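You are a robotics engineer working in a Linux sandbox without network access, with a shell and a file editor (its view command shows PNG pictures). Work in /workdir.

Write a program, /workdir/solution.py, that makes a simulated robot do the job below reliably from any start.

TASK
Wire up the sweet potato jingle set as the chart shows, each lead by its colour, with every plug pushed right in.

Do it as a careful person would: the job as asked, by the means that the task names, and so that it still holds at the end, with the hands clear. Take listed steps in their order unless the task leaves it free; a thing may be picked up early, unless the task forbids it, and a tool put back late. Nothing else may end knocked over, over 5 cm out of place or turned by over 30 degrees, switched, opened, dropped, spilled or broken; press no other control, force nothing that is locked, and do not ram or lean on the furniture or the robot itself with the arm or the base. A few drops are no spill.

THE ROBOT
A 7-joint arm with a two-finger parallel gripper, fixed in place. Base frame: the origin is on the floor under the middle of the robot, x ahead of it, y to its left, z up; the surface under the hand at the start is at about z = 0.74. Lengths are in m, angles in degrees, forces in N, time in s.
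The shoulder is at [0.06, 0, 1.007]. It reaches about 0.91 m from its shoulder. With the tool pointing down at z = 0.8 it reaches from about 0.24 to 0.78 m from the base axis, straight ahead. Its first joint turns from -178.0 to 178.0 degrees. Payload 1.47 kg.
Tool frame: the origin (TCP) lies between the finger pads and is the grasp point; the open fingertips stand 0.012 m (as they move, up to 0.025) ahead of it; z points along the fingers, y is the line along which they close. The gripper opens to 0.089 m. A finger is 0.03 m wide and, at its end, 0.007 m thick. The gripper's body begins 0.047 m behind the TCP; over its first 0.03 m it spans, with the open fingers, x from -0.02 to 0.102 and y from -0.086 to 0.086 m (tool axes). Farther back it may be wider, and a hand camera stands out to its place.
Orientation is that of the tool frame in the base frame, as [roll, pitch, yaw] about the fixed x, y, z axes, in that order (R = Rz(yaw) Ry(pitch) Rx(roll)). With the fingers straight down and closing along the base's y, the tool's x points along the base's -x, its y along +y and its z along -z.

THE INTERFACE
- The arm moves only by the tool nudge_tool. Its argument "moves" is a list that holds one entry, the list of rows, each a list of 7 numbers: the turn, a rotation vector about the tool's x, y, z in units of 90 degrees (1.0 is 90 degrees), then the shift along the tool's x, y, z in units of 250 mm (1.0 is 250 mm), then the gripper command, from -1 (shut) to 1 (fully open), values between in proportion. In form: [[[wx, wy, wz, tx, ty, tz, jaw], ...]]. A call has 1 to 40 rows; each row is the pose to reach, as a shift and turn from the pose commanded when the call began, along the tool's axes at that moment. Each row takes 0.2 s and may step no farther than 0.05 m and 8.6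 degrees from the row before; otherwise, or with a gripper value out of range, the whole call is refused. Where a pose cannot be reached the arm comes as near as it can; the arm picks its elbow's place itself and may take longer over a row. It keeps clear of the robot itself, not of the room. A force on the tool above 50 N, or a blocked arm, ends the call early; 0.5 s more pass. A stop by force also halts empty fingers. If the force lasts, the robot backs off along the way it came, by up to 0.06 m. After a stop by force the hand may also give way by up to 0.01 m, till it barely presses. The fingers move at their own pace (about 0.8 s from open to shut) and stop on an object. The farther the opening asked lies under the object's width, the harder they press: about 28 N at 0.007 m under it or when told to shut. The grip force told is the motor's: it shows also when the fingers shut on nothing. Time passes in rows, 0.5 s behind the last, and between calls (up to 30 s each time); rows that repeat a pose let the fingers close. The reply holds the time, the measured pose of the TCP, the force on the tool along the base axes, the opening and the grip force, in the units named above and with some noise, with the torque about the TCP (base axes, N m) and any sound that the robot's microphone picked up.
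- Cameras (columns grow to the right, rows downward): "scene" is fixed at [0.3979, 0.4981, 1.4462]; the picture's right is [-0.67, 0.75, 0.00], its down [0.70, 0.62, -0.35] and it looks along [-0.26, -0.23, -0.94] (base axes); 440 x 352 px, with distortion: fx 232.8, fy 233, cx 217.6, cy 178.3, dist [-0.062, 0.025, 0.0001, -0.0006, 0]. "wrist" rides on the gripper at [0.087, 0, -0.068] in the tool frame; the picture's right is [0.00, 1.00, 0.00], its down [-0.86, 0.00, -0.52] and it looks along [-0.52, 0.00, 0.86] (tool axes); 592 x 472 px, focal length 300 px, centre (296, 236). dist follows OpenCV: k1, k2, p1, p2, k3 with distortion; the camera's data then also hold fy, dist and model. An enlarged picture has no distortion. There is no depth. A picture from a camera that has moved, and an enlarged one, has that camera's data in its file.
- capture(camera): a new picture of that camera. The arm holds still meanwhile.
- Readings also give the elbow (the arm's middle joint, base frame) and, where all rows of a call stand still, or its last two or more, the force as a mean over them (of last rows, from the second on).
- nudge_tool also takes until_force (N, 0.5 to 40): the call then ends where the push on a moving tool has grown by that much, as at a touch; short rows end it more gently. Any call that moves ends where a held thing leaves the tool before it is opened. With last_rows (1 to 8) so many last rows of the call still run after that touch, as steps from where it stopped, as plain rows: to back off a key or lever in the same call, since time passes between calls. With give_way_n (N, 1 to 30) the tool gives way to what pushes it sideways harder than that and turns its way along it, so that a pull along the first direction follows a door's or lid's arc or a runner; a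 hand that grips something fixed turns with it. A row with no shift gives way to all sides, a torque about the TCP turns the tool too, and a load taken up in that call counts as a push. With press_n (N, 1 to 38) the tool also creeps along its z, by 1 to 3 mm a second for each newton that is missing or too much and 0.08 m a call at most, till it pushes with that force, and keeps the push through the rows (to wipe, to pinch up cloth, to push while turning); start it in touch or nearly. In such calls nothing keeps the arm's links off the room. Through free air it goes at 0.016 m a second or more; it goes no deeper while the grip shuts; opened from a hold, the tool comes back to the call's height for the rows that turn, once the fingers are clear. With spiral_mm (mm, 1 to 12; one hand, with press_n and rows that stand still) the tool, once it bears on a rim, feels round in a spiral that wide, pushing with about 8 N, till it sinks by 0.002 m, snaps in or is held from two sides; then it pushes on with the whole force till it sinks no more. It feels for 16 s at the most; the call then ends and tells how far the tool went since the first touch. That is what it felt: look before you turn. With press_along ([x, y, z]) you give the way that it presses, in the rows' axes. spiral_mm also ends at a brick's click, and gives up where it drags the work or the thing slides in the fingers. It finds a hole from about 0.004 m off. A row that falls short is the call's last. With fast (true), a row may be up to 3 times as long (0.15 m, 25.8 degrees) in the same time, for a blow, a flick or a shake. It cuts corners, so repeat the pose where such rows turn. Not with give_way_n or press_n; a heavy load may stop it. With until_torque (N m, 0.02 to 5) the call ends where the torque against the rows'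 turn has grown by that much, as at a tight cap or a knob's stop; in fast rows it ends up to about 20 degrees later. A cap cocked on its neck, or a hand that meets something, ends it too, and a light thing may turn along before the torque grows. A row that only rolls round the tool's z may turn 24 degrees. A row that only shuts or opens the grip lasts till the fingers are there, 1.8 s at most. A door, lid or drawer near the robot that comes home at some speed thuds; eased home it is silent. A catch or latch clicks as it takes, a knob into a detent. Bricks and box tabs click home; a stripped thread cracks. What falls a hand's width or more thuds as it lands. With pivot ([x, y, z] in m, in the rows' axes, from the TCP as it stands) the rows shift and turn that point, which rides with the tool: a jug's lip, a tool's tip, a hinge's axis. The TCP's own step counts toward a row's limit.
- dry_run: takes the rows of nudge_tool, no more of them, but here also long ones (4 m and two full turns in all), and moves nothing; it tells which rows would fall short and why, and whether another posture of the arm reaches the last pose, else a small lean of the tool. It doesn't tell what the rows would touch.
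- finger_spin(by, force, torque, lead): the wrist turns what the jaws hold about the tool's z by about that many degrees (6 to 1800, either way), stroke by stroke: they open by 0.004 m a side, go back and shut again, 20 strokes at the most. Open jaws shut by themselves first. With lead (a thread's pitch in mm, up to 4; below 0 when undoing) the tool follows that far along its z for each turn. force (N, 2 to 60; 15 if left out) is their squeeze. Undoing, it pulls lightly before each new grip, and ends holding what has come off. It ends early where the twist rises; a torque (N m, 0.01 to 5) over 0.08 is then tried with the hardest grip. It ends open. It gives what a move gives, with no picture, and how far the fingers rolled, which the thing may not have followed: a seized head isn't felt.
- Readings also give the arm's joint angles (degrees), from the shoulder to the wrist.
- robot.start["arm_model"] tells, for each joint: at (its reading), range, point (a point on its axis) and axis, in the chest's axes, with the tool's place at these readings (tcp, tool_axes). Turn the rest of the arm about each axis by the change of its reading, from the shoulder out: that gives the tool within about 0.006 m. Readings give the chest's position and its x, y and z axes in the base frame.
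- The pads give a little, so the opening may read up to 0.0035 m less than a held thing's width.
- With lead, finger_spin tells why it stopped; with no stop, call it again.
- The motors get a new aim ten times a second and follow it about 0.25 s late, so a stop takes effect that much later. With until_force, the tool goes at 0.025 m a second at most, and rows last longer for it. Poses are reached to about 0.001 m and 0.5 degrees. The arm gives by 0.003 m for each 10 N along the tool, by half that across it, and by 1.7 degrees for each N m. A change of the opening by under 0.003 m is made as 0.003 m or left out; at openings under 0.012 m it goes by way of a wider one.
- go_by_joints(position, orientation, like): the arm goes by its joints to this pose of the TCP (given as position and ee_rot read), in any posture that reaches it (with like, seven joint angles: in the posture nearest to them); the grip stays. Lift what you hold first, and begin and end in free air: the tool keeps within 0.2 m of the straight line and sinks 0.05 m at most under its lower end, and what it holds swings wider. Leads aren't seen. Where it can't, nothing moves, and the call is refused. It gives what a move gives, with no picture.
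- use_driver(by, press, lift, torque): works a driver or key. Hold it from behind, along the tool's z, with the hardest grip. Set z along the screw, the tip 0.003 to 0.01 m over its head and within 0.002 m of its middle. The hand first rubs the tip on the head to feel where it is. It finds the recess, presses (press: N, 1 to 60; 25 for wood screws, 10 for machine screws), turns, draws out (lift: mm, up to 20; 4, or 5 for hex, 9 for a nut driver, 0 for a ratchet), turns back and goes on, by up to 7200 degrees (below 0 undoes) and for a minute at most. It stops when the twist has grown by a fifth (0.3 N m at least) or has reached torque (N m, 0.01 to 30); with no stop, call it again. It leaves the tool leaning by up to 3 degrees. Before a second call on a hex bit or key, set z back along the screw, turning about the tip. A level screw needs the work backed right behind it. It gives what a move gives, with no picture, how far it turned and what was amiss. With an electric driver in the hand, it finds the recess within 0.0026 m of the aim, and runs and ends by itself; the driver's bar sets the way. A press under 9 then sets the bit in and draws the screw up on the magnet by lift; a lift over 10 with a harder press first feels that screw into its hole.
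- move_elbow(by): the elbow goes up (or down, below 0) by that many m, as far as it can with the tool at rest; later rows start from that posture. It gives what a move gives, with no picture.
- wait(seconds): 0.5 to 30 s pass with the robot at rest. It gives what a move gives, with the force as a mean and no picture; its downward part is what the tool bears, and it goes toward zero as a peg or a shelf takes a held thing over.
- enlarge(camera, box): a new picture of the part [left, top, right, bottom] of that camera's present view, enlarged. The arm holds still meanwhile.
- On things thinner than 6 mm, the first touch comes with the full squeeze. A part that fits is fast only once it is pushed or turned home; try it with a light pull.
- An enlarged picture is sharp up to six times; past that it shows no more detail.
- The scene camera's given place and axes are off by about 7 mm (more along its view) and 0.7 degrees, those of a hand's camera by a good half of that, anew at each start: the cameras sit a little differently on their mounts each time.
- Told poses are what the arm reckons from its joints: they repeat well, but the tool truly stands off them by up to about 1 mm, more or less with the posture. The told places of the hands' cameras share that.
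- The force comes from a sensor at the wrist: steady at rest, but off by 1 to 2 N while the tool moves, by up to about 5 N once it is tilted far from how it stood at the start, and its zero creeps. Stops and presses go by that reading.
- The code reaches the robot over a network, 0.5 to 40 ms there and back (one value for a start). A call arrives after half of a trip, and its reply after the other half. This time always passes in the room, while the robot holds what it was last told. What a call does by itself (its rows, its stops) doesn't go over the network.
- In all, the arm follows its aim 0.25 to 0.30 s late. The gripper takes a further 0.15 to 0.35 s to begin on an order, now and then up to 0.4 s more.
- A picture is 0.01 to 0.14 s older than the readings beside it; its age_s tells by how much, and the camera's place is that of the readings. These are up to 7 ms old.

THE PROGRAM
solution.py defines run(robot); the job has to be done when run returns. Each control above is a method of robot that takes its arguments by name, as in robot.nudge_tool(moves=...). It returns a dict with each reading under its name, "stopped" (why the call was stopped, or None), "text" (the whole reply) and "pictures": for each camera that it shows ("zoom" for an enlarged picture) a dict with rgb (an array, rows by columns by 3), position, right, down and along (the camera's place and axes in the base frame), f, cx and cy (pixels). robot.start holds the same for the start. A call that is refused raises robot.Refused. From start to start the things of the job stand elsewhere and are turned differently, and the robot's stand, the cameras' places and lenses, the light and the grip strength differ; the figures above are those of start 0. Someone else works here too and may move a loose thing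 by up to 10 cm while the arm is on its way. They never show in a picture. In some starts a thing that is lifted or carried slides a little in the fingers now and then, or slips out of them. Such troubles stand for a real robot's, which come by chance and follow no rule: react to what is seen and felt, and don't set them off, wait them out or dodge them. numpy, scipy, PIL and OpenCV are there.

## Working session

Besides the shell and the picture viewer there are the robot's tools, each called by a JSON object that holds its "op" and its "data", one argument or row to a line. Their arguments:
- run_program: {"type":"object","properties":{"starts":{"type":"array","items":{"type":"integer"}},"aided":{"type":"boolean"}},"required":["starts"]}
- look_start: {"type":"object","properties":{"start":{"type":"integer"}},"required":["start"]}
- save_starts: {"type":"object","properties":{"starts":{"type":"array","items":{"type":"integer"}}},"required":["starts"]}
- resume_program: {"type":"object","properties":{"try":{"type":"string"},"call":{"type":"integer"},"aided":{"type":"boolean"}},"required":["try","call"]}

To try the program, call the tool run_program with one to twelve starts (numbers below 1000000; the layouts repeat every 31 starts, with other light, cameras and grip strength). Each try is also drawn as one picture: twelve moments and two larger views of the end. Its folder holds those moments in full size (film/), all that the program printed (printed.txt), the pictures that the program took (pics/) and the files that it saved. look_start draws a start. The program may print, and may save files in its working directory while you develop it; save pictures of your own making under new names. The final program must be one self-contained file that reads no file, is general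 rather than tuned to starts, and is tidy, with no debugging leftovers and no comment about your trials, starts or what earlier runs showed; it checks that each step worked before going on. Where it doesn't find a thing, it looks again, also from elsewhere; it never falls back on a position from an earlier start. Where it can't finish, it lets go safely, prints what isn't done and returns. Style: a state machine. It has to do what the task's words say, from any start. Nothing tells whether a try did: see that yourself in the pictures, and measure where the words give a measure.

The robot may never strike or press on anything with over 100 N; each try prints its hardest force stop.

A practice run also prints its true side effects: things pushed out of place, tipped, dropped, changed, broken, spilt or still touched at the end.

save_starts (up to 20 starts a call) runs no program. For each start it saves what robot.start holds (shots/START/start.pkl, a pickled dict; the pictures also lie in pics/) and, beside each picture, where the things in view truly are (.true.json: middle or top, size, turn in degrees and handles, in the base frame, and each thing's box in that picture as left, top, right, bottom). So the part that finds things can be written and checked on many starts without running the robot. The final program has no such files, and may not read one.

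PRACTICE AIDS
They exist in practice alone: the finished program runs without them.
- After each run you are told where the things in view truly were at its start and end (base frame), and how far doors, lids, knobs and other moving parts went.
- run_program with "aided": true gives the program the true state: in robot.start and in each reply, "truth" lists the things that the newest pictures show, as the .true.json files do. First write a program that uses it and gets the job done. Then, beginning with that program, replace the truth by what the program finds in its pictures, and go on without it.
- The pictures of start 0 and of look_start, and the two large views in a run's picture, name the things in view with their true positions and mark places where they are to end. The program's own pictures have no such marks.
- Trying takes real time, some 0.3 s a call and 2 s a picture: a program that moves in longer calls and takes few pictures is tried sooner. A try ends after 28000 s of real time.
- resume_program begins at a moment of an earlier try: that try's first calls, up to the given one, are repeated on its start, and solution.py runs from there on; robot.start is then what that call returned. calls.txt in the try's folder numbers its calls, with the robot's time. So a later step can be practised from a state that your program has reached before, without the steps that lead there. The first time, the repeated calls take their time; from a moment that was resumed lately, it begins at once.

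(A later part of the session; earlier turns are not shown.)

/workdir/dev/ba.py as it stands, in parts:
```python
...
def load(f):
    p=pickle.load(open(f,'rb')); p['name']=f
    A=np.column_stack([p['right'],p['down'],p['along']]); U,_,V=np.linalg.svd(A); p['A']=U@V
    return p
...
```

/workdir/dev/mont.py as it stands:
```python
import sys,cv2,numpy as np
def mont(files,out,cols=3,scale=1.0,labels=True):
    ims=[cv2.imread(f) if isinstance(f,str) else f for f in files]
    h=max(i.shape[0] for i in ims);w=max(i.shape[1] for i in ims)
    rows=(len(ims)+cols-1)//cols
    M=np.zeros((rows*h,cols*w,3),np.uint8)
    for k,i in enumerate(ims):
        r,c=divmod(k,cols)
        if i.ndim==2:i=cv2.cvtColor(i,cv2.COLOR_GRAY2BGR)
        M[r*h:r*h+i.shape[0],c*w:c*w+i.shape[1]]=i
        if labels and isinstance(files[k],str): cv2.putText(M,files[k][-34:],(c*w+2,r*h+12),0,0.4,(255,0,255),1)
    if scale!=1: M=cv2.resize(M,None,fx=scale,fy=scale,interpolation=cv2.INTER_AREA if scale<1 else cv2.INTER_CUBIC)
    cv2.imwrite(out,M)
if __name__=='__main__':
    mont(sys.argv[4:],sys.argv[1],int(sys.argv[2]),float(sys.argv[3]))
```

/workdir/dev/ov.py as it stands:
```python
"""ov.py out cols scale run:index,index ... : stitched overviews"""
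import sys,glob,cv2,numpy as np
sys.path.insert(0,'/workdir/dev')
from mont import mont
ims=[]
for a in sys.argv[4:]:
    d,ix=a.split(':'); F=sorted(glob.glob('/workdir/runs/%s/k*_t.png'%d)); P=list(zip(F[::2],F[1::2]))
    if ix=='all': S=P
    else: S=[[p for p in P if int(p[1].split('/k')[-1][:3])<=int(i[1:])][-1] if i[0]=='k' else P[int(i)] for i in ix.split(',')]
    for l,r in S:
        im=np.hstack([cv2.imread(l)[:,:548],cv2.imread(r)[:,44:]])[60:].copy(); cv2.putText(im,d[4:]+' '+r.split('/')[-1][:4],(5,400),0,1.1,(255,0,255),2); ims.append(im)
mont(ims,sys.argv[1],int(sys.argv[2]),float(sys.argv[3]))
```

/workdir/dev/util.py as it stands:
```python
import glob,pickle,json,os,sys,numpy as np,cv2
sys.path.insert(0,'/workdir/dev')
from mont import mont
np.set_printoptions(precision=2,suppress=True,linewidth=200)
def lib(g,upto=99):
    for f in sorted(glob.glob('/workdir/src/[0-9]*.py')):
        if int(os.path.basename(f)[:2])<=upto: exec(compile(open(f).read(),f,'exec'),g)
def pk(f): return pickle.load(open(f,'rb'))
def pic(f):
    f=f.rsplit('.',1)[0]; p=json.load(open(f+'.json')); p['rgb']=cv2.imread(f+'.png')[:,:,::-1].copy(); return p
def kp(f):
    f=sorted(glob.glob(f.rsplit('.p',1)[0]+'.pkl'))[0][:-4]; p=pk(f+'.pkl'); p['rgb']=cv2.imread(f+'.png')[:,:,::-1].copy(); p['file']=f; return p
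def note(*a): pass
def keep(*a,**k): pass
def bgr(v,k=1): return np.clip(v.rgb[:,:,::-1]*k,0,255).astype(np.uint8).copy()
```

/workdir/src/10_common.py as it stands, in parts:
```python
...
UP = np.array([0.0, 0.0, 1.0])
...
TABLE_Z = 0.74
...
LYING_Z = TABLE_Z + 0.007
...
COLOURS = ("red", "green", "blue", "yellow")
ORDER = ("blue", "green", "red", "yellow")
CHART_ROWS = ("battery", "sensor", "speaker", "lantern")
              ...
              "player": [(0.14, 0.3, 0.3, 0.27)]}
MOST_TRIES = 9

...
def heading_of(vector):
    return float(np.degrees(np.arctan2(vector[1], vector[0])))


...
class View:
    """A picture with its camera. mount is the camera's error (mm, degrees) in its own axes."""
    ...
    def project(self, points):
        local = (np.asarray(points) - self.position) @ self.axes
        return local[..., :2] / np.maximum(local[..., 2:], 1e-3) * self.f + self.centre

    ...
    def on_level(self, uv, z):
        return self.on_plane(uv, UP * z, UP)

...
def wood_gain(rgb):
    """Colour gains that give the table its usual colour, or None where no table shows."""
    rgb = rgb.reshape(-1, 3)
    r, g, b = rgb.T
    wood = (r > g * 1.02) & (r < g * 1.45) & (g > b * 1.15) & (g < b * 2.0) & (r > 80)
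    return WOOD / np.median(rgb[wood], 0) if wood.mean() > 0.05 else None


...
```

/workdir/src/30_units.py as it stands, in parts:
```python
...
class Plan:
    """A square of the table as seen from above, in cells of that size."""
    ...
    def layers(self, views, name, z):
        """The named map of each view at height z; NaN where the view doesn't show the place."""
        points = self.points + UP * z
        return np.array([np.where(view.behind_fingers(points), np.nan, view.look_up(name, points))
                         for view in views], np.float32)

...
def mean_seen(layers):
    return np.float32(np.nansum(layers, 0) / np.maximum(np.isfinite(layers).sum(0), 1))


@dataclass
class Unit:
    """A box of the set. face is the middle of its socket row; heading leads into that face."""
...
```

{"op": "run_program", "data": {
  "starts": [2,7,10,13,15,20,25,27],
  "aided": true
}}

```text
start 2: the program ran to its end; ended at 927 s after 465 calls; force stops 0; side effects: none; picture: runs/017_start2/film.png
truly, at the start (base frame, m): red lead middle [0.007, 0.515, 0.743]; green lead middle [0.445, 0.229, 0.743]; green plug middle [0.322, 0.309, 0.747], turned 47.0 degrees; green plug middle [0.357, 0.347, 0.747], turned 47.0 degrees; blue lead middle [0.111, 0.616, 0.743]; yellow lead middle [0.285, 0.22, 0.743]; wiring chart middle [0.54, 0.615, 0.873], turned -40.0 degrees
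truly, at the end (base frame, m): red lead middle [0.109, 0.544, 0.753]; red plug middle [0.292, 0.536, 0.774], turned -45.0 degrees; red plug middle [0.099, 0.728, 0.774], turned -45.0 degrees; green lead middle [0.172, 0.465, 0.754]; green plug middle [0.2, 0.631, 0.774], turned -44.0 degrees; green plug middle [0.328, 0.503, 0.774], turned -45.0 degrees; blue lead middle [0.382, 0.286, 0.752]; blue plug middle [0.489, 0.34, 0.774], turned -45.0 degrees; blue plug middle [0.362, 0.469, 0.774], turned -44.0 degrees; yellow lead middle [0.409, 0.253, 0.76]; yellow plug middle [0.394, 0.434, 0.774], turned 135.0 degrees; yellow plug middle [0.586, 0.24, 0.774], turned -46.0 degrees

start 7: the program ran to its end; ended at 862 s after 428 calls; force stops 1, the hardest at 57 N; side effects: none; picture: runs/017_start7/film.png
truly, at the start (base frame, m): red lead middle [0.147, 0.447, 0.743]; red plug middle [0.175, 0.305, 0.747], turned -159.0 degrees; red plug middle [0.223, 0.324, 0.747], turned -159.0 degrees; green lead middle [0.462, 0.172, 0.743]; green plug middle [0.371, 0.287, 0.747], turned 28.0 degrees; green plug middle [0.417, 0.312, 0.747], turned 28.0 degrees; blue lead middle [0.257, 0.598, 0.764]; blue plug middle [0.255, 0.459, 0.747], turned -172.0 degrees; blue plug middle [0.307, 0.466, 0.747], turned -172.0 degrees; yellow lead middle [0.389, 0.218, 0.744]; yellow plug middle [0.29, 0.285, 0.747], turned 78.0 degrees; yellow plug middle [0.301, 0.336, 0.747], turned 78.0 degrees; wiring chart middle [0.59, 0.635, 0.873], turned -44.0 degrees
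truly, at the end (base frame, m): red lead middle [0.17, 0.552, 0.756]; red plug middle [0.327, 0.5, 0.774], turned -47.0 degrees; red plug middle [0.135, 0.693, 0.774], turned -45.0 degrees; green lead middle [0.286, 0.418, 0.762]; green plug middle [0.235, 0.596, 0.774], turned -45.0 degrees; green plug middle [0.363, 0.467, 0.774], turned -44.0 degrees; blue lead middle [0.371, 0.306, 0.76]; blue plug middle [0.525, 0.306, 0.774], turned -41.0 degrees; blue plug middle [0.397, 0.434, 0.774], turned -45.0 degrees; yellow lead middle [0.426, 0.246, 0.754]; yellow plug middle [0.43, 0.398, 0.774], turned -44.0 degrees; yellow plug middle [0.621, 0.205, 0.774], turned -47.0 degrees

start 10: the program ran to its end; ended at 799 s after 376 calls; force stops 0; side effects: none; picture: runs/017_start10/film.png
truly, at the start (base frame, m): red lead middle [0.151, 0.607, 0.744]; red plug middle [0.169, 0.464, 0.747], turned -163.0 degrees; red plug middle [0.218, 0.479, 0.747], turned -162.0 degrees; green lead middle [0.611, 0.241, 0.743]; green plug middle [0.478, 0.282, 0.747], turned 76.0 degrees; green plug middle [0.491, 0.332, 0.747], turned 76.0 degrees; blue lead middle [0.212, 0.484, 0.743]; blue plug middle [0.301, 0.365, 0.747], turned -133.0 degrees; blue plug middle [0.335, 0.405, 0.747], turned -132.0 degrees; yellow lead middle [0.49, 0.234, 0.743]; yellow plug middle [0.346, 0.243, 0.747], turned 76.0 degrees; yellow plug middle [0.358, 0.293, 0.747], turned 76.0 degrees
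truly, at the end (base frame, m): red lead middle [0.238, 0.542, 0.762]; red plug middle [0.398, 0.5, 0.774], turned -46.0 degrees; red plug middle [0.205, 0.693, 0.774], turned -46.0 degrees; green lead middle [0.27, 0.438, 0.752]; green plug middle [0.306, 0.596, 0.774], turned -45.0 degrees; green plug middle [0.434, 0.468, 0.774], turned -45.0 degrees; blue lead middle [0.423, 0.292, 0.751]; blue plug middle [0.595, 0.306, 0.774], turned -46.0 degrees; blue plug middle [0.467, 0.433, 0.773], turned -45.0 degrees; yellow lead middle [0.556, 0.271, 0.763]; yellow plug middle [0.499, 0.399, 0.774], turned 132.0 degrees; yellow plug middle [0.693, 0.205, 0.774], turned -44.0 degrees

start 13: the program ran to its end; ended at 760 s after 389 calls; force stops 0; side effects: none; picture: runs/017_start13/film.png
truly, at the start (base frame, m): red lead middle [0.08, 0.491, 0.743]; red plug middle [0.208, 0.419, 0.747], turned -108.0 degrees; red plug middle [0.224, 0.477, 0.747], turned -108.0 degrees; green lead middle [0.513, 0.298, 0.743]; green plug middle [0.4, 0.393, 0.747], turned 40.0 degrees; green plug middle [0.44, 0.426, 0.747], turned 40.0 degrees; blue lead middle [0.193, 0.492, 0.743]; blue plug middle [0.292, 0.385, 0.747], turned -121.0 degrees; blue plug middle [0.325, 0.425, 0.747], turned -127.0 degrees; yellow lead middle [0.522, 0.082, 0.743]; yellow plug middle [0.423, 0.187, 0.747], turned 33.0 degrees; yellow plug middle [0.467, 0.215, 0.747], turned 33.0 degrees
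truly, at the end (base frame, m): red lead middle [0.26, 0.576, 0.755]; red plug middle [0.398, 0.501, 0.774], turned -46.0 degrees; red plug middle [0.205, 0.693, 0.773], turned -45.0 degrees; green lead middle [0.271, 0.437, 0.753]; green plug middle [0.306, 0.596, 0.774], turned -45.0 degrees; green plug middle [0.434, 0.468, 0.774], turned -45.0 degrees; blue lead middle [0.431, 0.275, 0.755]; blue plug middle [0.595, 0.306, 0.774], turned -45.0 degrees; blue plug middle [0.468, 0.433, 0.774], turned -44.0 degrees; yellow lead middle [0.509, 0.214, 0.755]; yellow plug middle [0.501, 0.398, 0.774], turned -44.0 degrees; yellow plug middle [0.693, 0.205, 0.774], turned -46.0 degrees

start 15: the program ran to its end; ended at 963 s after 481 calls; force stops 0; side effects: none; picture: runs/017_start15/film.png
truly, at the start (base frame, m): red lead middle [0.091, 0.405, 0.743]; red plug middle [0.18, 0.29, 0.747], turned -132.0 degrees; red plug middle [0.214, 0.329, 0.747], turned -132.0 degrees; green lead middle [0.391, 0.229, 0.743]; green plug middle [0.314, 0.355, 0.747], turned 21.0 degrees; green plug middle [0.363, 0.373, 0.747], turned 23.0 degrees; blue lead middle [0.177, 0.626, 0.743]; blue plug middle [0.232, 0.502, 0.747], turned -164.0 degrees; blue plug middle [0.282, 0.517, 0.747], turned -164.0 degrees; yellow lead middle [0.476, 0.149, 0.744]; yellow plug middle [0.333, 0.16, 0.747], turned 71.0 degrees; yellow plug middle [0.345, 0.214, 0.747], turned 75.0 degrees
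truly, at the end (base frame, m): red lead middle [0.008, 0.517, 0.713]; red plug middle [0.135, 0.692, 0.774], turned -42.0 degrees; green lead middle [0.179, 0.499, 0.756]; green plug middle [0.235, 0.596, 0.774], turned -46.0 degrees; green plug middle [0.363, 0.468, 0.774], turned -46.0 degrees; blue lead middle [0.378, 0.263, 0.751]; blue plug middle [0.525, 0.306, 0.774], turned -45.0 degrees; blue plug middle [0.397, 0.434, 0.774], turned -45.0 degrees; yellow lead middle [0.466, 0.244, 0.759]; yellow plug middle [0.43, 0.398, 0.774], turned -44.0 degrees; yellow plug middle [0.623, 0.206, 0.774], turned -45.0 degrees
Not done: the red lead is not pushed home in the player.

start 20: the program ran to its end; ended at 808 s after 404 calls; force stops 0; side effects: none; picture: runs/017_start20/film.png
truly, at the start (base frame, m): red lead middle [0.189, 0.463, 0.743]; red plug middle [0.247, 0.33, 0.747], turned -146.0 degrees; red plug middle [0.29, 0.359, 0.747], turned -146.0 degrees; green lead middle [0.522, 0.162, 0.744]; green plug middle [0.48, 0.295, 0.747], turned 4.0 degrees; green plug middle [0.531, 0.315, 0.747], turned 6.0 degrees; blue lead middle [0.296, 0.574, 0.743]; blue plug middle [0.349, 0.449, 0.747], turned -163.0 degrees; blue plug middle [0.399, 0.464, 0.747], turned -163.0 degrees; yellow lead middle [0.465, 0.238, 0.743]; yellow plug middle [0.364, 0.341, 0.747], turned 33.0 degrees; yellow plug middle [0.406, 0.372, 0.747], turned 35.0 degrees; wiring chart middle [0.705, 0.541, 0.873], turned -35.0 degrees
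truly, at the end (base frame, m): red lead middle [0.253, 0.469, 0.752]; red plug middle [0.433, 0.465, 0.773], turned -46.0 degrees; red plug middle [0.24, 0.657, 0.774], turned -45.0 degrees; green lead middle [0.32, 0.424, 0.755]; green plug middle [0.341, 0.56, 0.774], turned -44.0 degrees; green plug middle [0.469, 0.433, 0.774], turned -46.0 degrees; blue lead middle [0.485, 0.225, 0.752]; blue plug middle [0.631, 0.27, 0.774], turned -45.0 degrees; blue plug middle [0.503, 0.398, 0.774], turned -45.0 degrees; yellow lead middle [0.577, 0.205, 0.763]; yellow plug middle [0.536, 0.363, 0.774], turned -44.0 degrees; yellow plug middle [0.729, 0.17, 0.774], turned -45.0 degrees

start 25: the program ran to its end; ended at 989 s after 467 calls; force stops 0; side effects: none; picture: runs/017_start25/film.png
truly, at the start (base frame, m): red lead middle [0.177, 0.579, 0.743]; red plug middle [0.235, 0.45, 0.747], turned -142.0 degrees; red plug middle [0.277, 0.472, 0.747], turned -140.0 degrees; green lead middle [0.575, 0.23, 0.743]; green plug middle [0.49, 0.35, 0.747], turned 25.0 degrees; green plug middle [0.537, 0.372, 0.747], turned 25.0 degrees; blue lead middle [0.256, 0.502, 0.743]; blue plug middle [0.351, 0.385, 0.747], turned -131.0 degrees; blue plug middle [0.379, 0.429, 0.747], turned -134.0 degrees; yellow lead middle [0.638, 0.169, 0.744]; yellow plug middle [0.553, 0.288, 0.747], turned 47.0 degrees
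truly, at the end (base frame, m): red lead middle [0.301, 0.618, 0.754]; red plug middle [0.433, 0.536, 0.773], turned -46.0 degrees; red plug middle [0.241, 0.729, 0.774], turned -45.0 degrees; green lead middle [0.347, 0.495, 0.762]; green plug middle [0.341, 0.631, 0.774], turned -45.0 degrees; green plug middle [0.469, 0.503, 0.774], turned -45.0 degrees; blue lead middle [0.487, 0.298, 0.755]; blue plug middle [0.631, 0.341, 0.774], turned -45.0 degrees; blue plug middle [0.503, 0.469, 0.774], turned -45.0 degrees; yellow lead middle [0.585, 0.271, 0.765]; yellow plug middle [0.536, 0.433, 0.774], turned -43.0 degrees; yellow plug middle [0.728, 0.24, 0.774], turned -45.0 degrees

start 27: the program ran to its end; ended at 1108 s after 645 calls; force stops 0; side effects: none; picture: runs/017_start27/film.png
truly, at the start (base frame, m): red lead middle [0.135, 0.679, 0.743]; red plug middle [0.217, 0.559, 0.747], turned -135.0 degrees; red plug middle [0.254, 0.596, 0.747], turned -135.0 degrees; green lead middle [0.538, 0.346, 0.743]; green plug middle [0.422, 0.435, 0.747], turned 42.0 degrees; green plug middle [0.46, 0.47, 0.747], turned 42.0 degrees; blue lead middle [0.223, 0.593, 0.744]; blue plug middle [0.295, 0.466, 0.747], turned -140.0 degrees; blue plug middle [0.335, 0.499, 0.747], turned -140.0 degrees; yellow lead middle [0.412, 0.194, 0.742]; yellow plug middle [0.365, 0.331, 0.747], turned 9.0 degrees; yellow plug middle [0.417, 0.338, 0.747], turned 9.0 degrees
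truly, at the end (base frame, m): red lead middle [0.214, 0.58, 0.752]; red plug middle [0.398, 0.57, 0.774], turned -45.0 degrees; red plug middle [0.206, 0.764, 0.774], turned -45.0 degrees; green lead middle [0.344, 0.484, 0.755]; green plug middle [0.306, 0.667, 0.775], turned -45.0 degrees; green plug middle [0.432, 0.536, 0.774], turned -45.0 degrees; blue lead middle [0.442, 0.446, 0.765]; blue plug middle [0.595, 0.376, 0.774], turned -46.0 degrees; blue plug middle [0.468, 0.505, 0.774], turned -45.0 degrees; yellow lead middle [0.497, 0.306, 0.754]; yellow plug middle [0.5, 0.469, 0.774], turned -46.0 degrees; yellow plug middle [0.693, 0.276, 0.774], turned -45.0 degrees
Not done: the green lead is not pushed home in the player.
```

```bash
cd /workdir && python3 dev/ev.py runs/017_* | grep -v '^REVIEW.*FINISH' | cut -c1-200; python3 dev/ov.py /tmp/m.png 3 0.42 017_start15:-1 017_start2:-1 017_start7:-1 017_start27:0,1,2,3,4,5,6,7,8,9,10,-1
```

```text
## runs/017_start10
k029 red top1.00 0/0 play hov1.00(-0.3 -0.1) h2.04:0.5(2.4 -0.1) ringNone T-9./1N S-2.4/2N* P-2.4/2N* seat1.00:1.7
k035 yellow top1.00 0/0 lant hov1.00(-0.6 -0.1) h1.60:1.2(2.8 0.5) ring[-0.3 0.2] T-8.3/-0N S-1.4/0N* P-1.4/0N* seat1.00:1.2
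REACH#239 k047 yellow top.77 73/2 LEAVE
k050 red top1.00 39/117 LEAVE
k053 TUG yellow True 46 c13 as0.0,0.85 PUT_DOWN
k056 yellow top1.00 0/0 play hov.98(0.7 -0.1) h2.02:0.2(-3.0 0.6) ring[0. -0.5] T-8.9/-0N S-4.7/-8N P-1.7/-12N* seat1.00:1.5
k062 TUG red True 100 c3 as1.5,0.82 PUT_DOWN
k065 red top1.00 0/0 batt hov1.00(1.4 -0.9) h1.78:1.(4.1 -0.8) ring[-0.3 0.3] T-7./-0N S-3.9/-1N P0.4/-16N* seat1.00:0.7
## runs/017_start13
k047 green top.87 55/62 LEAVE
k050 TUG green True 101 c1 as1.0,0.82 PUT_DOWN
REACH#298 k059 green top1.00 0/125 play hov1.00(-0.8 -0.1) LEAVE
k063 TUG green True 102 c1 as0.0,0.82 PUT_DOWN
## runs/017_start15
k021 green top1.00 0/0 sens hov1.00(-0.3 -0.1) h2.11:0.5(0.3 0.2) ring[0.9 0.3] T-11.8/0N S-3.4/-0N P0.3/-8N* seat1.00:-0.1
k057 TUG red False 57 c3 as4.5,0.74 PUT_DOWN
k060 TUG red False 63 c3 as-3.5,0.80 PUT_DOWN
k063 TUG red False 57 c3 as4.0,0.73 PUT_DOWN
k066 TUG red False 59 c5 as4.5,0.73 PUT_DOWN
k069 TUG red False 58 c9 as2.0,0.80 PUT_DOWN
k072 TUG red False 58 c0 as9.0,0.70 PUT_DOWN
k075 TUG red False 59 c0 as10.5,0.62 PUT_DOWN
k078 TUG red False 59 c3 as10.5,0.63 PUT_DOWN
k081 TUG red False 58 c4 as8.0,0.73 PUT_DOWN
## runs/017_start2
REACH#157 k031 red top1.00 0/0 play hov1.00(0.1 -0.1) h2.32:0.2(0.7 -0.1) ring[1.1 1.1] T-5./2N P0.6/-10N* seat1.00:0.2
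k037 red top1.00 0/0 batt hov1.00(-0.1 -0.1) h2.33:0.2(0.2 0.6) ring[2.3 -0.2] T-7.1/-1N S-3.2/-1N P-0.5/-15N* seat1.00:0.6
k043 green top1.00 1/81 sens hov.94(-0.1 -0.1) turn* DRAG#238
k047 green top1.00 0/385 sens hov.94(-0.2 -0.1) LEAVE
k057 green top1.00 0/403 sens hov.94(0.8 -0.1) LEAVE
k061 yellow top1.00 0/354 play hov.92(-0.2 -0.1) LEAVE
k065 TUG yellow True 101 c11 as2.0,0.80 PUT_DOWN
k074 TUG green True 100 c1 as2.0,0.80 PUT_DOWN
## runs/017_start20
k011 blue top1.00 0/0 play LEAVE
k038 yellow top1.00 0/0 play hov1.00(-0.9 -0.1) h2.10:0.2(-0.1 -0.5) ring[0.8 -0.3] T-7.4/-0N S-4.8/-1N P0.8/-18N* seat1.00:-0.4
k050 red top.92 60/47 LEAVE
k053 TUG red True 100 c1 as-3.0,0.79 PUT_DOWN
k062 red top.95 0/119 batt hov.93(0.1 -0.1) LEAVE
k066 TUG red True 99 c3 as-2.0,0.80 PUT_DOWN
## runs/017_start25
k029 green top.92 0/96 sens hov.92(1.4 -0.1) DRAG#167 PUT_DOWN
k033 green top.95 15/203 sens hov.86(2.7 -2.1) DRAG#188 PUT_DOWN DRAG#191
k037 green top.85 0/131 sens hov.75(0.1 0.9) DRAG#211 DROP#211 PUT_DOWN
k041 red top1.00 0/0 play hov1.00(-0.0 -0.1) h1.92:-0.5(-0.2 0.5) ring[-0.5 0.5] T-9.1/-0N S-5.4/-13N P0./-29N* seat1.00:1.0
k053 red top1.00 14/96 batt hov1.00(-0.5 -0.1) h1.98:0.8(1.1 -0.4) ring[-0.2 -0.1] T-7.2/-0N REACH#303 S-3.3/-1N P0.2/-15N* seat1.00:-0.0
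k059 green top.72 0/64 sens hov.58(2.3 -2.1) LEAVE
k063 yellow top.85 56/193 LEAVE
k066 TUG green True 109 c3 as0.0,0.77 PUT_DOWN
k075 yellow top.95 53/310 LEAVE
k078 TUG yellow True 99 c2 as2.5,0.82 PUT_DOWN
## runs/017_start27
k023 green top1.00 0/0 play hov1.00(-0.1 -0.1) h2.05:0.5(0.4 -0.5) ring[-1.5 0.2] T-8.7/0N P0.8/-39N h2.14:-1.(1.9 -0.4) seat1.00:1.8 RESEAT P3.7/-39N h2.04:-3.(2.3 -1.6) seat1.00:2.2 RESEAT P2.7/-39N
k046 green top.87 0/45 sens hov.85(0.7 -0.1) turn* DRAG#354
k050 green top1.00 27/80 LEAVE
k059 red top1.00 0/0 play hov1.00(0.2 -0.1) h2.37:0.(0.2 -0.2) ring[-0.5 0.7] T-7.4/-0N S-3.7/-0N P-1.5/-15N* seat1.00:1.3
k071 yellow top1.00 0/157 lant hov1.00(-0.2 -0.1) DRAG#481 PUT_DOWN
DROP#488 k075 green top1.00 0/0 sens hov.94(0.2 -0.1) turn*
## runs/017_start7
k029 red top1.00 0/0 play hov1.00(0.3 -0.1) h2.09:0.8(1.2 -0.4) ring[1.1 0.7] T-7.1/-0N S-4.7/-1N P-0.6/-14N* seat1.00:1.2
k035 red top1.00 0/5 batt hov1.00(0.7 -0.1) LEAVE
k051 TUG red True 100 c1 as-0.5,0.81 PUT_DOWN
k060 TUG green True 100 c16 as2.0,0.79 PUT_DOWN DRAG#327
DROP#331 k063 green top.80 58/257 LEAVE
k066 TUG green True 15 c46 as-12.0,0.00
k069 TUG green True 15 c60 as0.0,0.75 PUT_DOWN
k072 green top.97 0/0 sens hov.98(2.1 -0.8) h1.51:-0.8(1.1 -0.3) ring[0.8 0.] T-12.5/0N S-6.1/-1N P0.7/-21N* seat1.00:-0.2
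```

View /tmp/m.png

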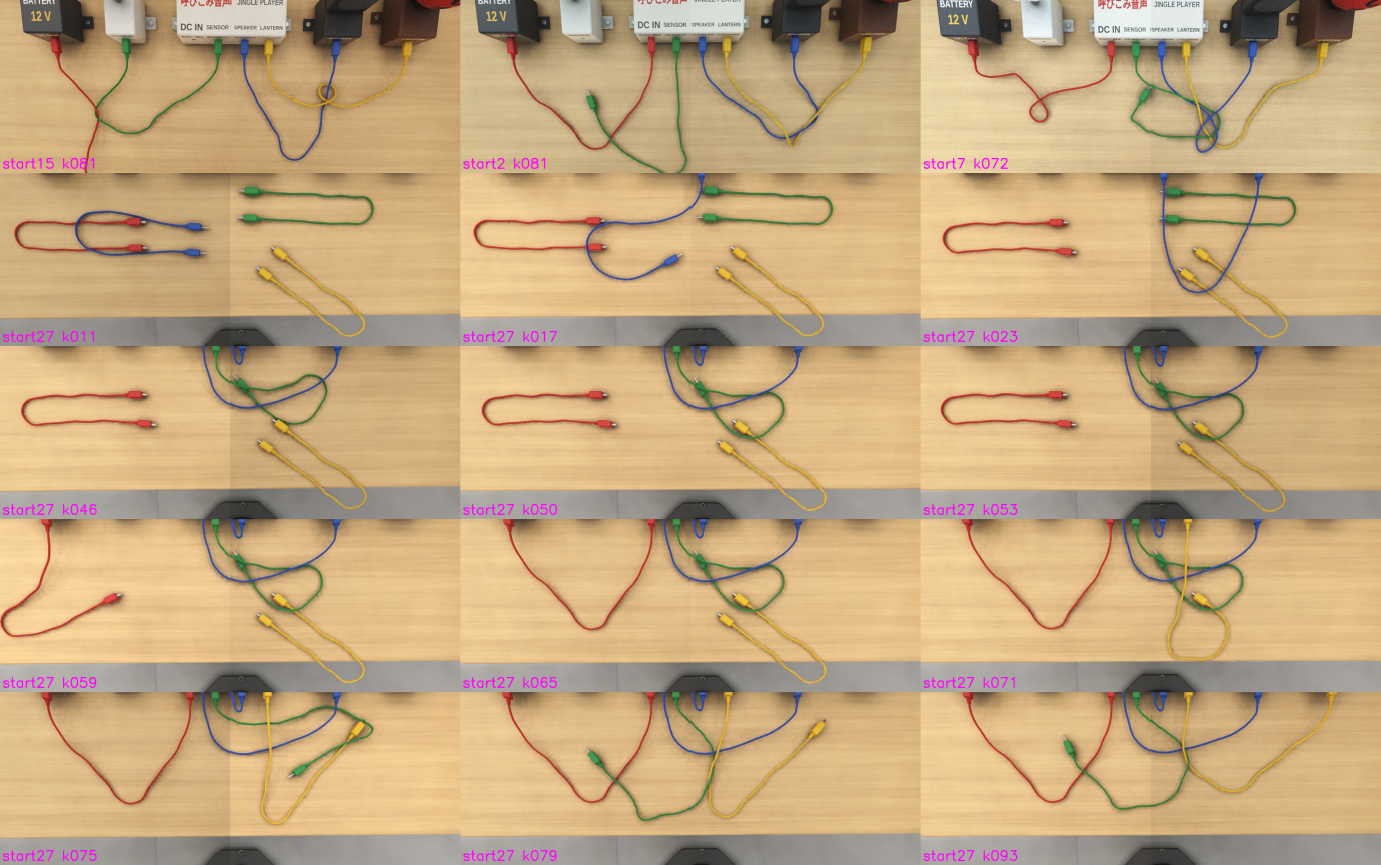

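```bash
cd /workdir && s() { sed 's/ q [-0-9 ]*/ /' | cut -c1-${1:-170}; }; grep -B2 -A1 'stopped.*above\|force limit\|exceed' runs/017_start7/log.txt | s 220; grep -h 'REACH\|out of reach' runs/017_*/log.txt | sed 's/out of reach, approached as far as the arm can//' | cut -c1-200; grep -E '#(327|328|329|330|331) ' runs/017_start7/log.txt | s 150;  grep -E '#211 ' runs/017_start25/log.txt | rev | cut -c1-60 | rev; grep -E '#(48[1-8]) ' runs/017_start27/log.txt | s 150
```

```text
  #239 t498/812 0.2696 0.4226 1.0663 a 126 14 -18 F -0 -0 0 w88.7 q 175 34 -127 124 42 61 89  : row 12 (row 12: the arm would meet the robot's body; short by 0.01 m and 6.0 degrees)
  #298 t590/844 0.2673 0.4210 1.0657 a 125 15 -17 F -0 -0 0 w88.8 q 175 35 -127 124 43 62 89  : row 12 (row 12: the arm would meet the robot's body; short by 0.011 m and 7.0 degrees)
  #26 t38/53 -0.1747 0.3899 1.0299 a 93 24 -0 F 0 0 -0 w88.7 q 172 -25 -40 131 -38 56 -121  : row 2 (row 2: the arm would meet the robot's body; short by 0.019 m and 3.0 degrees)
  #29 t44/57 -0.1751 0.3903 1.0404 a -52 -1 1 F -0 -0 0 w88.7 q 172 -8 -47 111 -7 74 -2  : row 21 (row 21: the arm would meet the robot's body; short by 0.0 m and 7.0 degrees)
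  #32 t50/61 -0.2197 0.3698 1.0297 a 101 24 0 F 0 0 -0 w88.7 q 149 -18 -16 131 -24 48 -134  : row 1 (row 1: the arm would meet the robot's body; short by 0.04 m and 6.0 degrees)
  #157 t313/487 0.2489 0.4050 1.0585 a 119 13 -10 F 0 -0 -0 w88.7 q 176 34 -127 123 39 70 98  : row 11 (row 11: the arm would meet the robot's body; short by 0.007 m and 6.0 degrees)
  #303 t669/1221 0.2348 0.7214 0.8020 a 45 3 3 F -1 0 0 w14.1 q 73 75 12 27 -11 74 -146 press_n=10 spiral_mm=5 stopped in row 4: it sank and bears again, or is held from two sides; the commanded pose 
  #327 t668/1023 0.3481 0.2161 0.8465 a 125 0 -1 F 1 -3 -1 w3.5 until_force=7 stopped in row 3: the force on the tool changed by as much as was asked;
  #328 t673/1043 0.3479 0.2132 0.7689 a 125 0 -0 F 0 -0 1 w3.5 until_force=5 stopped in row 20: the force on the tool changed by as much as was asked;
  #329 t675/1051 0.3476 0.2135 0.7686 a 125 0 -0 F -0 -2 0 w17.5 
  #330 t676/1057 0.3477 0.2149 0.8457 a 125 0 -0 F 1 -3 -2 w17.5 
  #331 t678/1063 0.3497 0.2209 0.9345 a 126 1 -1 F 0 0 0 w76.8 stopped in row 4: the force on the tool passed its limit at 57 N (the readings are from
  #481 t805/1391 0.5750 0.2479 0.8444 a 58 13 0 F 2 4 -1 w14.0 until_force=7 stopped in row 11: the force on the tool changed by as much as was asked;
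  #482 t807/1401 0.5737 0.2487 0.8646 a 58 13 -0 F 2 6 -2 w14.0 until_force=7 
  #483 t808/1411 0.5757 0.2466 0.8454 a 58 13 0 F 2 5 -1 w14.0 until_force=7 
  #484 t809/1415 0.5763 0.2484 0.8450 a 58 13 -0 F 2 4 -1 w14.0 until_force=7 
  #485 t813/1440 0.5763 0.2482 0.7759 a 58 13 -0 F 1 3 1 w14.0 until_force=5 stopped in row 19: the force on the tool changed by as much as was asked;
  #486 t815/1446 0.5774 0.2458 0.7746 a 58 13 -0 F 1 3 -0 w28.1 
  #487 t816/1452 0.5762 0.2463 0.8453 a 58 13 -0 F 1 3 -1 w28.1 
  #488 t818/1457 0.5765 0.2457 0.9906 a 58 13 -0 F -0 0 -1 w88.9 heard: thudbash: rev: command not found
bash: rev: command not found
```

```bash
cd /workdir && python3 dev/ov.py /tmp/m.png 3 0.42 017_start25:0,k023,k029,k033,k037,k041 017_start15:0,k045,k051 017_start2:0,k043,k047 017_start7:k035,k051,k060; grep -l '#26 t38' runs/017_*/log.txt; grep -E '#211 ' runs/017_start25/log.txt | grep -o 'heard.*'; grep -h middle runs/017_*/log.txt | tr '\n' ' '
```

```text
runs/017_start2/log.txt
middle [0.5135 0.2592 0.    ] 965 middle [0.4201 0.3212 0.    ] 1511 middle [0.3366 0.3949 0.    ] 2287 middle [0.3076 0.4205 0.    ] 2429 middle [0.4188 0.3055 0.    ] 1506 middle [0.3017 0.3885 0.    ] 1610 middle [0.2503 0.4392 0.    ] 1576 middle [0.2111 0.4484 0.    ] 1440 middle [0.1118 0.5224 0.    ] 2221 middle [0.0899 0.5476 0.    ] 1945 middle [0.3372 0.413  0.    ] 2461 middle [0.237  0.5385 0.    ] 1114 middle [0.3136 0.4756 0.    ] 1644 middle [0.2843 0.5057 0.    ] 1661 middle [0.2546 0.5516 0.    ] 1571 middle [0.2776 0.3824 0.    ] 1858 
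```

View /tmp/m.png

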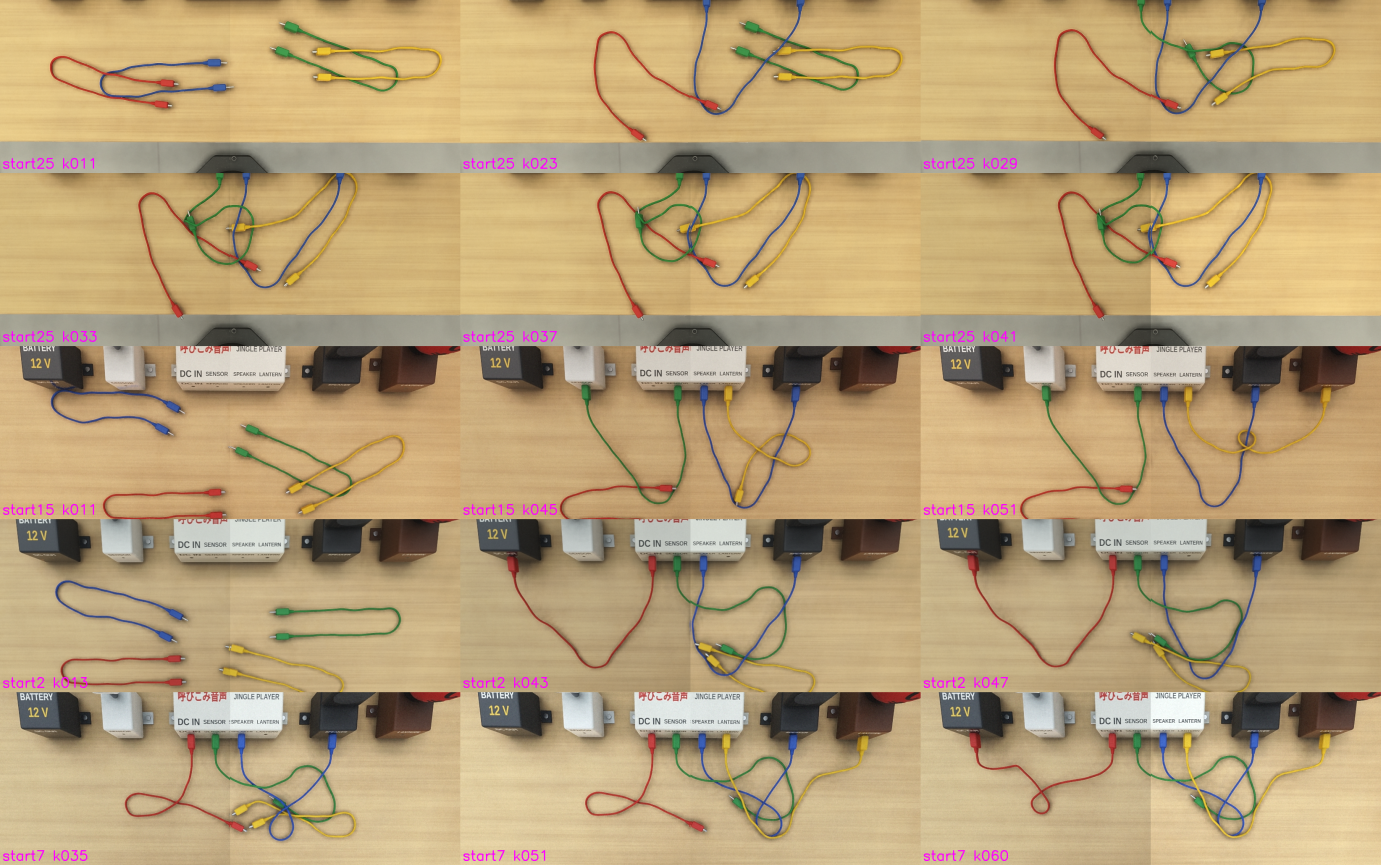

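```bash
cd /workdir && grep -E '^mount|^(player|battery|lantern) |^> (held|seat|hover)' runs/017_start10/log.txt | sed 's/ \+/ /g' | cut -c1-170 | head -24; d=runs/017_start10; python3 dev/mont.py /tmp/m.png 4 0.55 $d/k032*.png $d/k033*.png $d/k038*.png $d/k068*.png; python3 - <<'E'
import pickle
for k in ('k031_hov_red','k032_held_red','k033_seat_red'):
    p=pickle.load(open('/workdir/runs/017_start10/%s.pkl'%k,'rb')); print([ (t['centre'],t.get('size'),t.get('yaw'),t.get('tilt')) for t in p['truth'] if t['name']=='red plug'])
E
```

```text
mount [ 1.4798 -4.1914 -1.0284 0.0591 0.1344 -0.0541]
battery True [0.2181 0.7054 0.774 ] 44.5
player True [0.4629 0.4611 0.774 ] 44.6
lantern True [0.707 0.2165 0.774 ] 45.0
> hover blue [0.3351 0.4063 0.7469] a -43 0.0 0 q1.00 ch [ 1.9 -0.1 0. 0. -0. 0.1 0.1] err 1.4 1.1 -0.1 h-0.6 tilt90
> held blue [0.4498 0.4151 0.7742] a 45 -0.2 -4 q1.83 ch [ 0.8 -0. 0.9 0.4 0.5] err 2.2 -1.2 0.2 h-0.4 tilt90
> seat blue [0.468 0.4327 0.774 ] a 45 0.0 -4 q1.00 ch [-0.2 0.2 0. 0.1 -0. -0. 0.1] err 2.7 -0.9 -0.0 h-0.4 tilt90 gap 1.2
> hover blue [0.3205 0.3373 0.7469] a -14 0.0 0 q1.00 ch [ 1.7 0. 0. 0. -0. 0. 0.1] err 2.4 1.4 -0.1 h-0.2 tilt90
> held blue [0.579 0.2864 0.7742] a 45 0.0 -16 q1.68 ch [ 1.5 -0. 0.9 0.4 0.4] err 3.9 -1.1 0.2 h-0.3 tilt90
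> seat blue [0.5969 0.3046 0.774 ] a 45 0.1 -16 q1.00 ch [-0.6 -0.1 0. 0.3 -0.1 0.2 0.2] err 3.3 -1.6 0.0 h-0.0 tilt90 gap 1.6
> hover green [0.4929 0.3323 0.7469] a 166 0.0 -0 q1.00 ch [ 0.8 0.3 0. -0. -0. -0. 0.1] err 0.5 -0.7 -0.1 h-0.3 tilt90
> held green [0.4162 0.4492 0.7734] a 45 -0.3 12 q2.04 ch [ 0.8 -0. 1. 0.8 0.4] err 4.0 -0.0 -0.6 h-0.3 tilt89
> seat green [0.435 0.4685 0.774 ] a 45 0.1 11 q1.00 ch [ 1.2 0.2 0. -0.8 -0. 0.3 0.1] err 3.3 -0.4 0.0 h-0.1 tilt90 gap -0.2
> hover red [0.1441 0.4112 0.7469] a -114 0.0 -0 q1.00 ch [ 0.2 0.6 0. -0. -0. -0.1 0.1] err -0.3 0.0 -0.1 h-0.4 tilt90
> held red [0.3873 0.4852 0.7749] a 45 -0.0 -0 q2.04 ch [ 0.5 -0. 1. 0.8 0.4] err 2.4 -0.8 -0.1 h-0.4 tilt90
> seat red [0.4013 0.5015 0.774 ] a 45 -0.0 3 q1.00 ch [-0.7 0.8 0. 2.5 0. 0.6 0.1] err 3.4 -1.3 -1.0 h-0.8 tilt87 gap 1.7
> hover yellow [0.3599 0.2942 0.7469] a 165 0.0 0 q1.00 ch [-0.6 0.4 0. 0. -0. -0.1 0.2] err -0.6 -1.4 -0.1 h0.1 tilt90
> held yellow [0.6817 0.1913 0.7745] a 45 0.1 -0 q1.60 ch [ 1.2 -0. 0.9 0.4 0.4] err 2.8 -1.0 0.5 h-0.2 tilt90
> seat yellow [0.6957 0.2062 0.774 ] a 45 -0.0 0 q1.00 ch [-0.2 0.6 0. 0.1 0. 0.4 0.2] err 2.7 -1.0 0.0 h0.4 tilt89 gap 1.2
> hover green [0.3654 0.3151 0.7469] a 170 0.0 -0 q1.00 ch [ 0.4 0.4 0. -0. -0. -0. 0.1] err 0.9 -0.4 -0.1 h-0.4 tilt90
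> held green [0.2888 0.5773 0.7744] a 44 -0.1 20 q2.04 ch [ 0.8 -0. 1. 0.7 0.4] err 3.7 0.4 0.4 h-0.6 tilt90
> seat green [0.3063 0.5966 0.7741] a 44 0.2 17 q1.00 ch [-1. 0.2 0. -3.2 -0.2 0. 0.1] err 2.9 0.1 0.1 h-0.5 tilt91 gap 2.0
> hover yellow [0.3918 0.1842 0.7469] a 166 0.0 -0 q0.98 ch [-0.3 0.4 0. -0. -0. -0.1 0.2] err 0.7 0.4 -0.1 h-179.9 tilt90
> held yellow [0.4864 0.3838 0.7746] a 45 -0.0 4 q2.02 ch [ 0.2 -0. 1. 0.9 0.4] err -3.0 0.5 0.6 h179.6 tilt90
[([0.144, 0.411, 0.747], [0.014, 0.014, 0.048], 156.0, 90), ([0.329, 0.3, 0.747], [0.014, 0.014, 0.048], -173.0, 90)]
[([0.385, 0.484, 0.775], [0.014, 0.014, 0.048], -45.0, 90), ([0.329, 0.299, 0.747], [0.014, 0.014, 0.048], -174.0, 90)]
[([0.398, 0.5, 0.775], [0.014, 0.014, 0.048], -44.0, 87), ([0.329, 0.299, 0.747], [0.014, 0.014, 0.048], -174.0, 90)]
```

View /tmp/m.png

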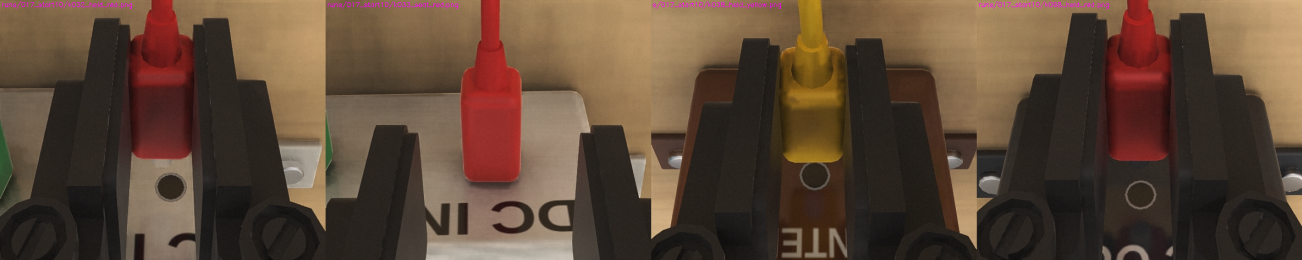

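```bash
cd /workdir && head -22 runs/017_start2/log.txt | cut -c1-110; ls runs/017_start2/pics | head -16 | tr '\n' ' '; cat > /tmp/t.py <<'E'
exec(open('/workdir/dev/util.py').read()); lib(globals())
ims=[]
for f in sorted(glob.glob('/workdir/runs/017_start2/pics/*wrist.png'))[2:6]:
    p=pic(f); g=wood_gain(p['rgb'].astype(float)); v=View(p,gain=g); plan=Plan(v.on_level([296,236],TABLE_Z),.45,.002)
    table, wood = (mean_seen(plan.layers([v], name, TABLE_Z)) for name in ("table", "wood"))
    st=(cv2.blur(table, (21, 21)) > 0.75) & (wood < 0.5); im=bgr(v); ims.append(im.copy())
    for u in v.project(plan.points[st]+UP*TABLE_Z): cv2.circle(im,tuple(np.int32(u)),1,(255,0,255),-1)
    ims[-1]=im
mont(ims,'/tmp/m.png',4,.58)
E
python3 /tmp/t.py
```

```text
== find_leads
  #2 t1/1 0.4137 0.3369 1.1194 a -0 -0 0 F 0 0 -0 w88.7 q 41 3 2 88 0 89 -136 
  #3 t6/4 0.3569 0.2904 1.1409 a -141 -24 0 F -0 0 0 w88.7 q 28 -31 13 125 7 61 0 
middle [0.2111 0.4484 0.    ] 1440
  #6 t8/7 0.1951 0.4156 1.1395 a -115 -24 0 F -0 0 -0 w88.7 q 41 -29 24 122 13 61 -3 
middle [0.1118 0.5224 0.    ] 2221
  #9 t10/9 0.0966 0.4484 1.1395 a -102 -24 0 F 0 0 -0 w88.7 q 48 -28 30 119 16 62 -5 
middle [0.0899 0.5476 0.    ] 1945
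== calibrate
  #12 t13/12 0.0117 0.5280 0.8701 a -9 -10 0 F 0 0 0 w88.7 q 58 20 37 114 -2 48 -77 
  #13 t15/13 0.0113 0.5274 1.0405 a -9 -10 0 F -0 -0 -0 w88.7 q 54 10 40 96 4 73 -78 
  #14 t16/14 0.0116 0.5269 1.0400 a -9 -10 -0 F -0 0 0 w88.7 q 90 8 2 96 10 74 -82 position=[0.012144299810197
  #15 t18/16 0.0123 0.5270 0.8396 a -9 -10 -0 F -0 0 -0 w88.7 q 90 19 2 115 13 44 -88 
  #17 t21/18 0.0123 0.5270 0.8398 a -9 -10 -0 F -0 0 0 w14.1 q 90 19 2 115 13 44 -88 
mount [0.5186 3.9046 6.0042 0.5052 0.0561 0.0736]
== survey
  #19 t23/20 0.0123 0.5262 0.9899 a -10 -10 -0 F -0 0 -1 w88.7 q 88 9 3 103 10 66 -83 
  #20 t25/22 0.0921 0.4217 1.0305 a 51 24 0 F 0 0 0 w88.7 q 91 -24 1 137 -20 51 -128 
   [pic k001_u]
  #22 t27/23 0.0098 0.4294 1.0295 a 71 24 0 F -0 0 -0 w88.7 q 99 -24 2 137 -15 47 -141 
   [pic k002_u]
  #24 t28/25 -0.1375 0.4077 1.0297 a 86 24 -0 F -0 0 -0 w88.7 q 107 -20 13 133 -12 46 -139 
000_scene.json 000_scene.png 000_wrist.json 000_wrist.png 001_wrist.json 001_wrist.png 005_wrist.json 005_wrist.png 006_wrist.json 006_wrist.png 008_wrist.json 008_wrist.png 009_wrist.json 009_wrist.png 011_wrist.json 011_wrist.png 
```

View /tmp/m.png

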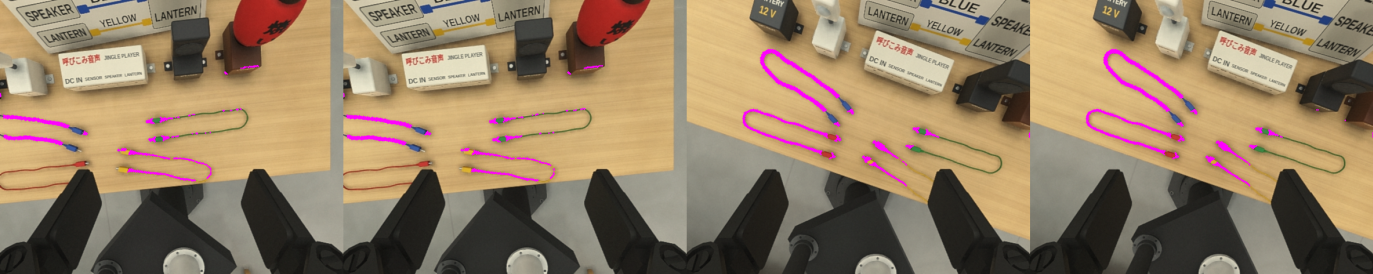

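```bash
cd /workdir && python3 - <<'E'
p='src/10_common.py'; s=open(p).read()
s=s.replace('ORDER = ("blue", "green", "red", "yellow")','ORDER = ("yellow", "blue", "red", "green")')
s=s.replace("MOST_TRIES = 9","MOST_TRIES = 12")
open(p,'w').write(s)

p='src/30_units.py'; s=open(p).read()
s=s.replace('''@dataclass
class Unit:''','''def middle_of_leads(view, plan):
    """The middle of the leads that show on the table, or None where fewer than two do."""
    on_table = cv2.blur(mean_seen(plan.layers([view], "table", TABLE_Z)), (21, 21)) > 0.7
    weights = [mean_seen(plan.layers([view], colour, LYING_Z)) * on_table for colour in COLOURS]
    middles = [np.tensordot(weight, plan.points, 2) / weight.sum() for weight in weights if weight.sum() > 50]
    middle_of_leads.dbg = [round(weight.sum()) for weight in weights]  #dev
    return np.mean(middles, 0) if len(middles) > 1 else None


@dataclass
class Unit:''')
open(p,'w').write(s)
E
cat > /tmp/t.py <<'E'
exec(open('/workdir/dev/util.py').read()); lib(globals())
for d in sorted(glob.glob('/workdir/runs/01[0167]_*')):
  o=[]
  for f in sorted(glob.glob(d+'/pics/*wrist.png'))[1:8]:
    p=pic(f)
    if p['position'][2]<1.2 or abs(p['along'][2]+.9925)>.003: continue
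    g=wood_gain(p['rgb'].astype(float)); v=View(p,gain=g); c=v.on_level([296,236],TABLE_Z); m=middle_of_leads(v,Plan(c,.45,.002))
    if not o or o[-1][0]!=round(heading_of(c)): o.append((round(heading_of(c)),None if m is None else round(heading_of(m)),middle_of_leads.dbg))
  if o: print(d[14:],*o)
E
python3 /tmp/t.py
```

```text
011_start27 (53, 54, [117, 184, 19, 556])
016_start0 (76, 52, [398, 233, 20, 64])
016_start1 (78, 64, [393, 1, 122, 0]) (64, 51, [420, 352, 132, 1])
016_start2 (39, 42, [0, 242, 9, 597]) (65, 59, [265, 140, 17, 421]) (78, 71, [272, 20, 14, 166])
016_start29 (41, 57, [57, 183, 0, 519]) (65, 53, [154, 186, 0, 403])
016_start3 (20, 28, [0, 401, 0, 618])
016_start7 (46, 44, [221, 157, 35, 624])
017_start10 (14, 28, [0, 349, 10, 538]) (27, 29, [39, 357, 22, 679]) (37, 44, [193, 309, 21, 709])
017_start13 (30, 28, [25, 193, 18, 586])
017_start15 (41, 41, [118, 213, 27, 722]) (52, 42, [171, 203, 39, 324])
017_start2 (39, 42, [0, 240, 5, 591]) (65, 60, [215, 140, 14, 429]) (78, 71, [277, 31, 12, 175])
017_start20 (42, 38, [367, 249, 42, 648])
017_start25 (84, None, [317, 1, 19, 1]) (83, None, [318, 1, 19, 1]) (66, 41, [340, 269, 26, 253])
017_start27 (46, 53, [98, 235, 18, 537]) (60, 55, [148, 194, 17, 487])
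017_start7 (46, 44, [225, 155, 35, 606])
```

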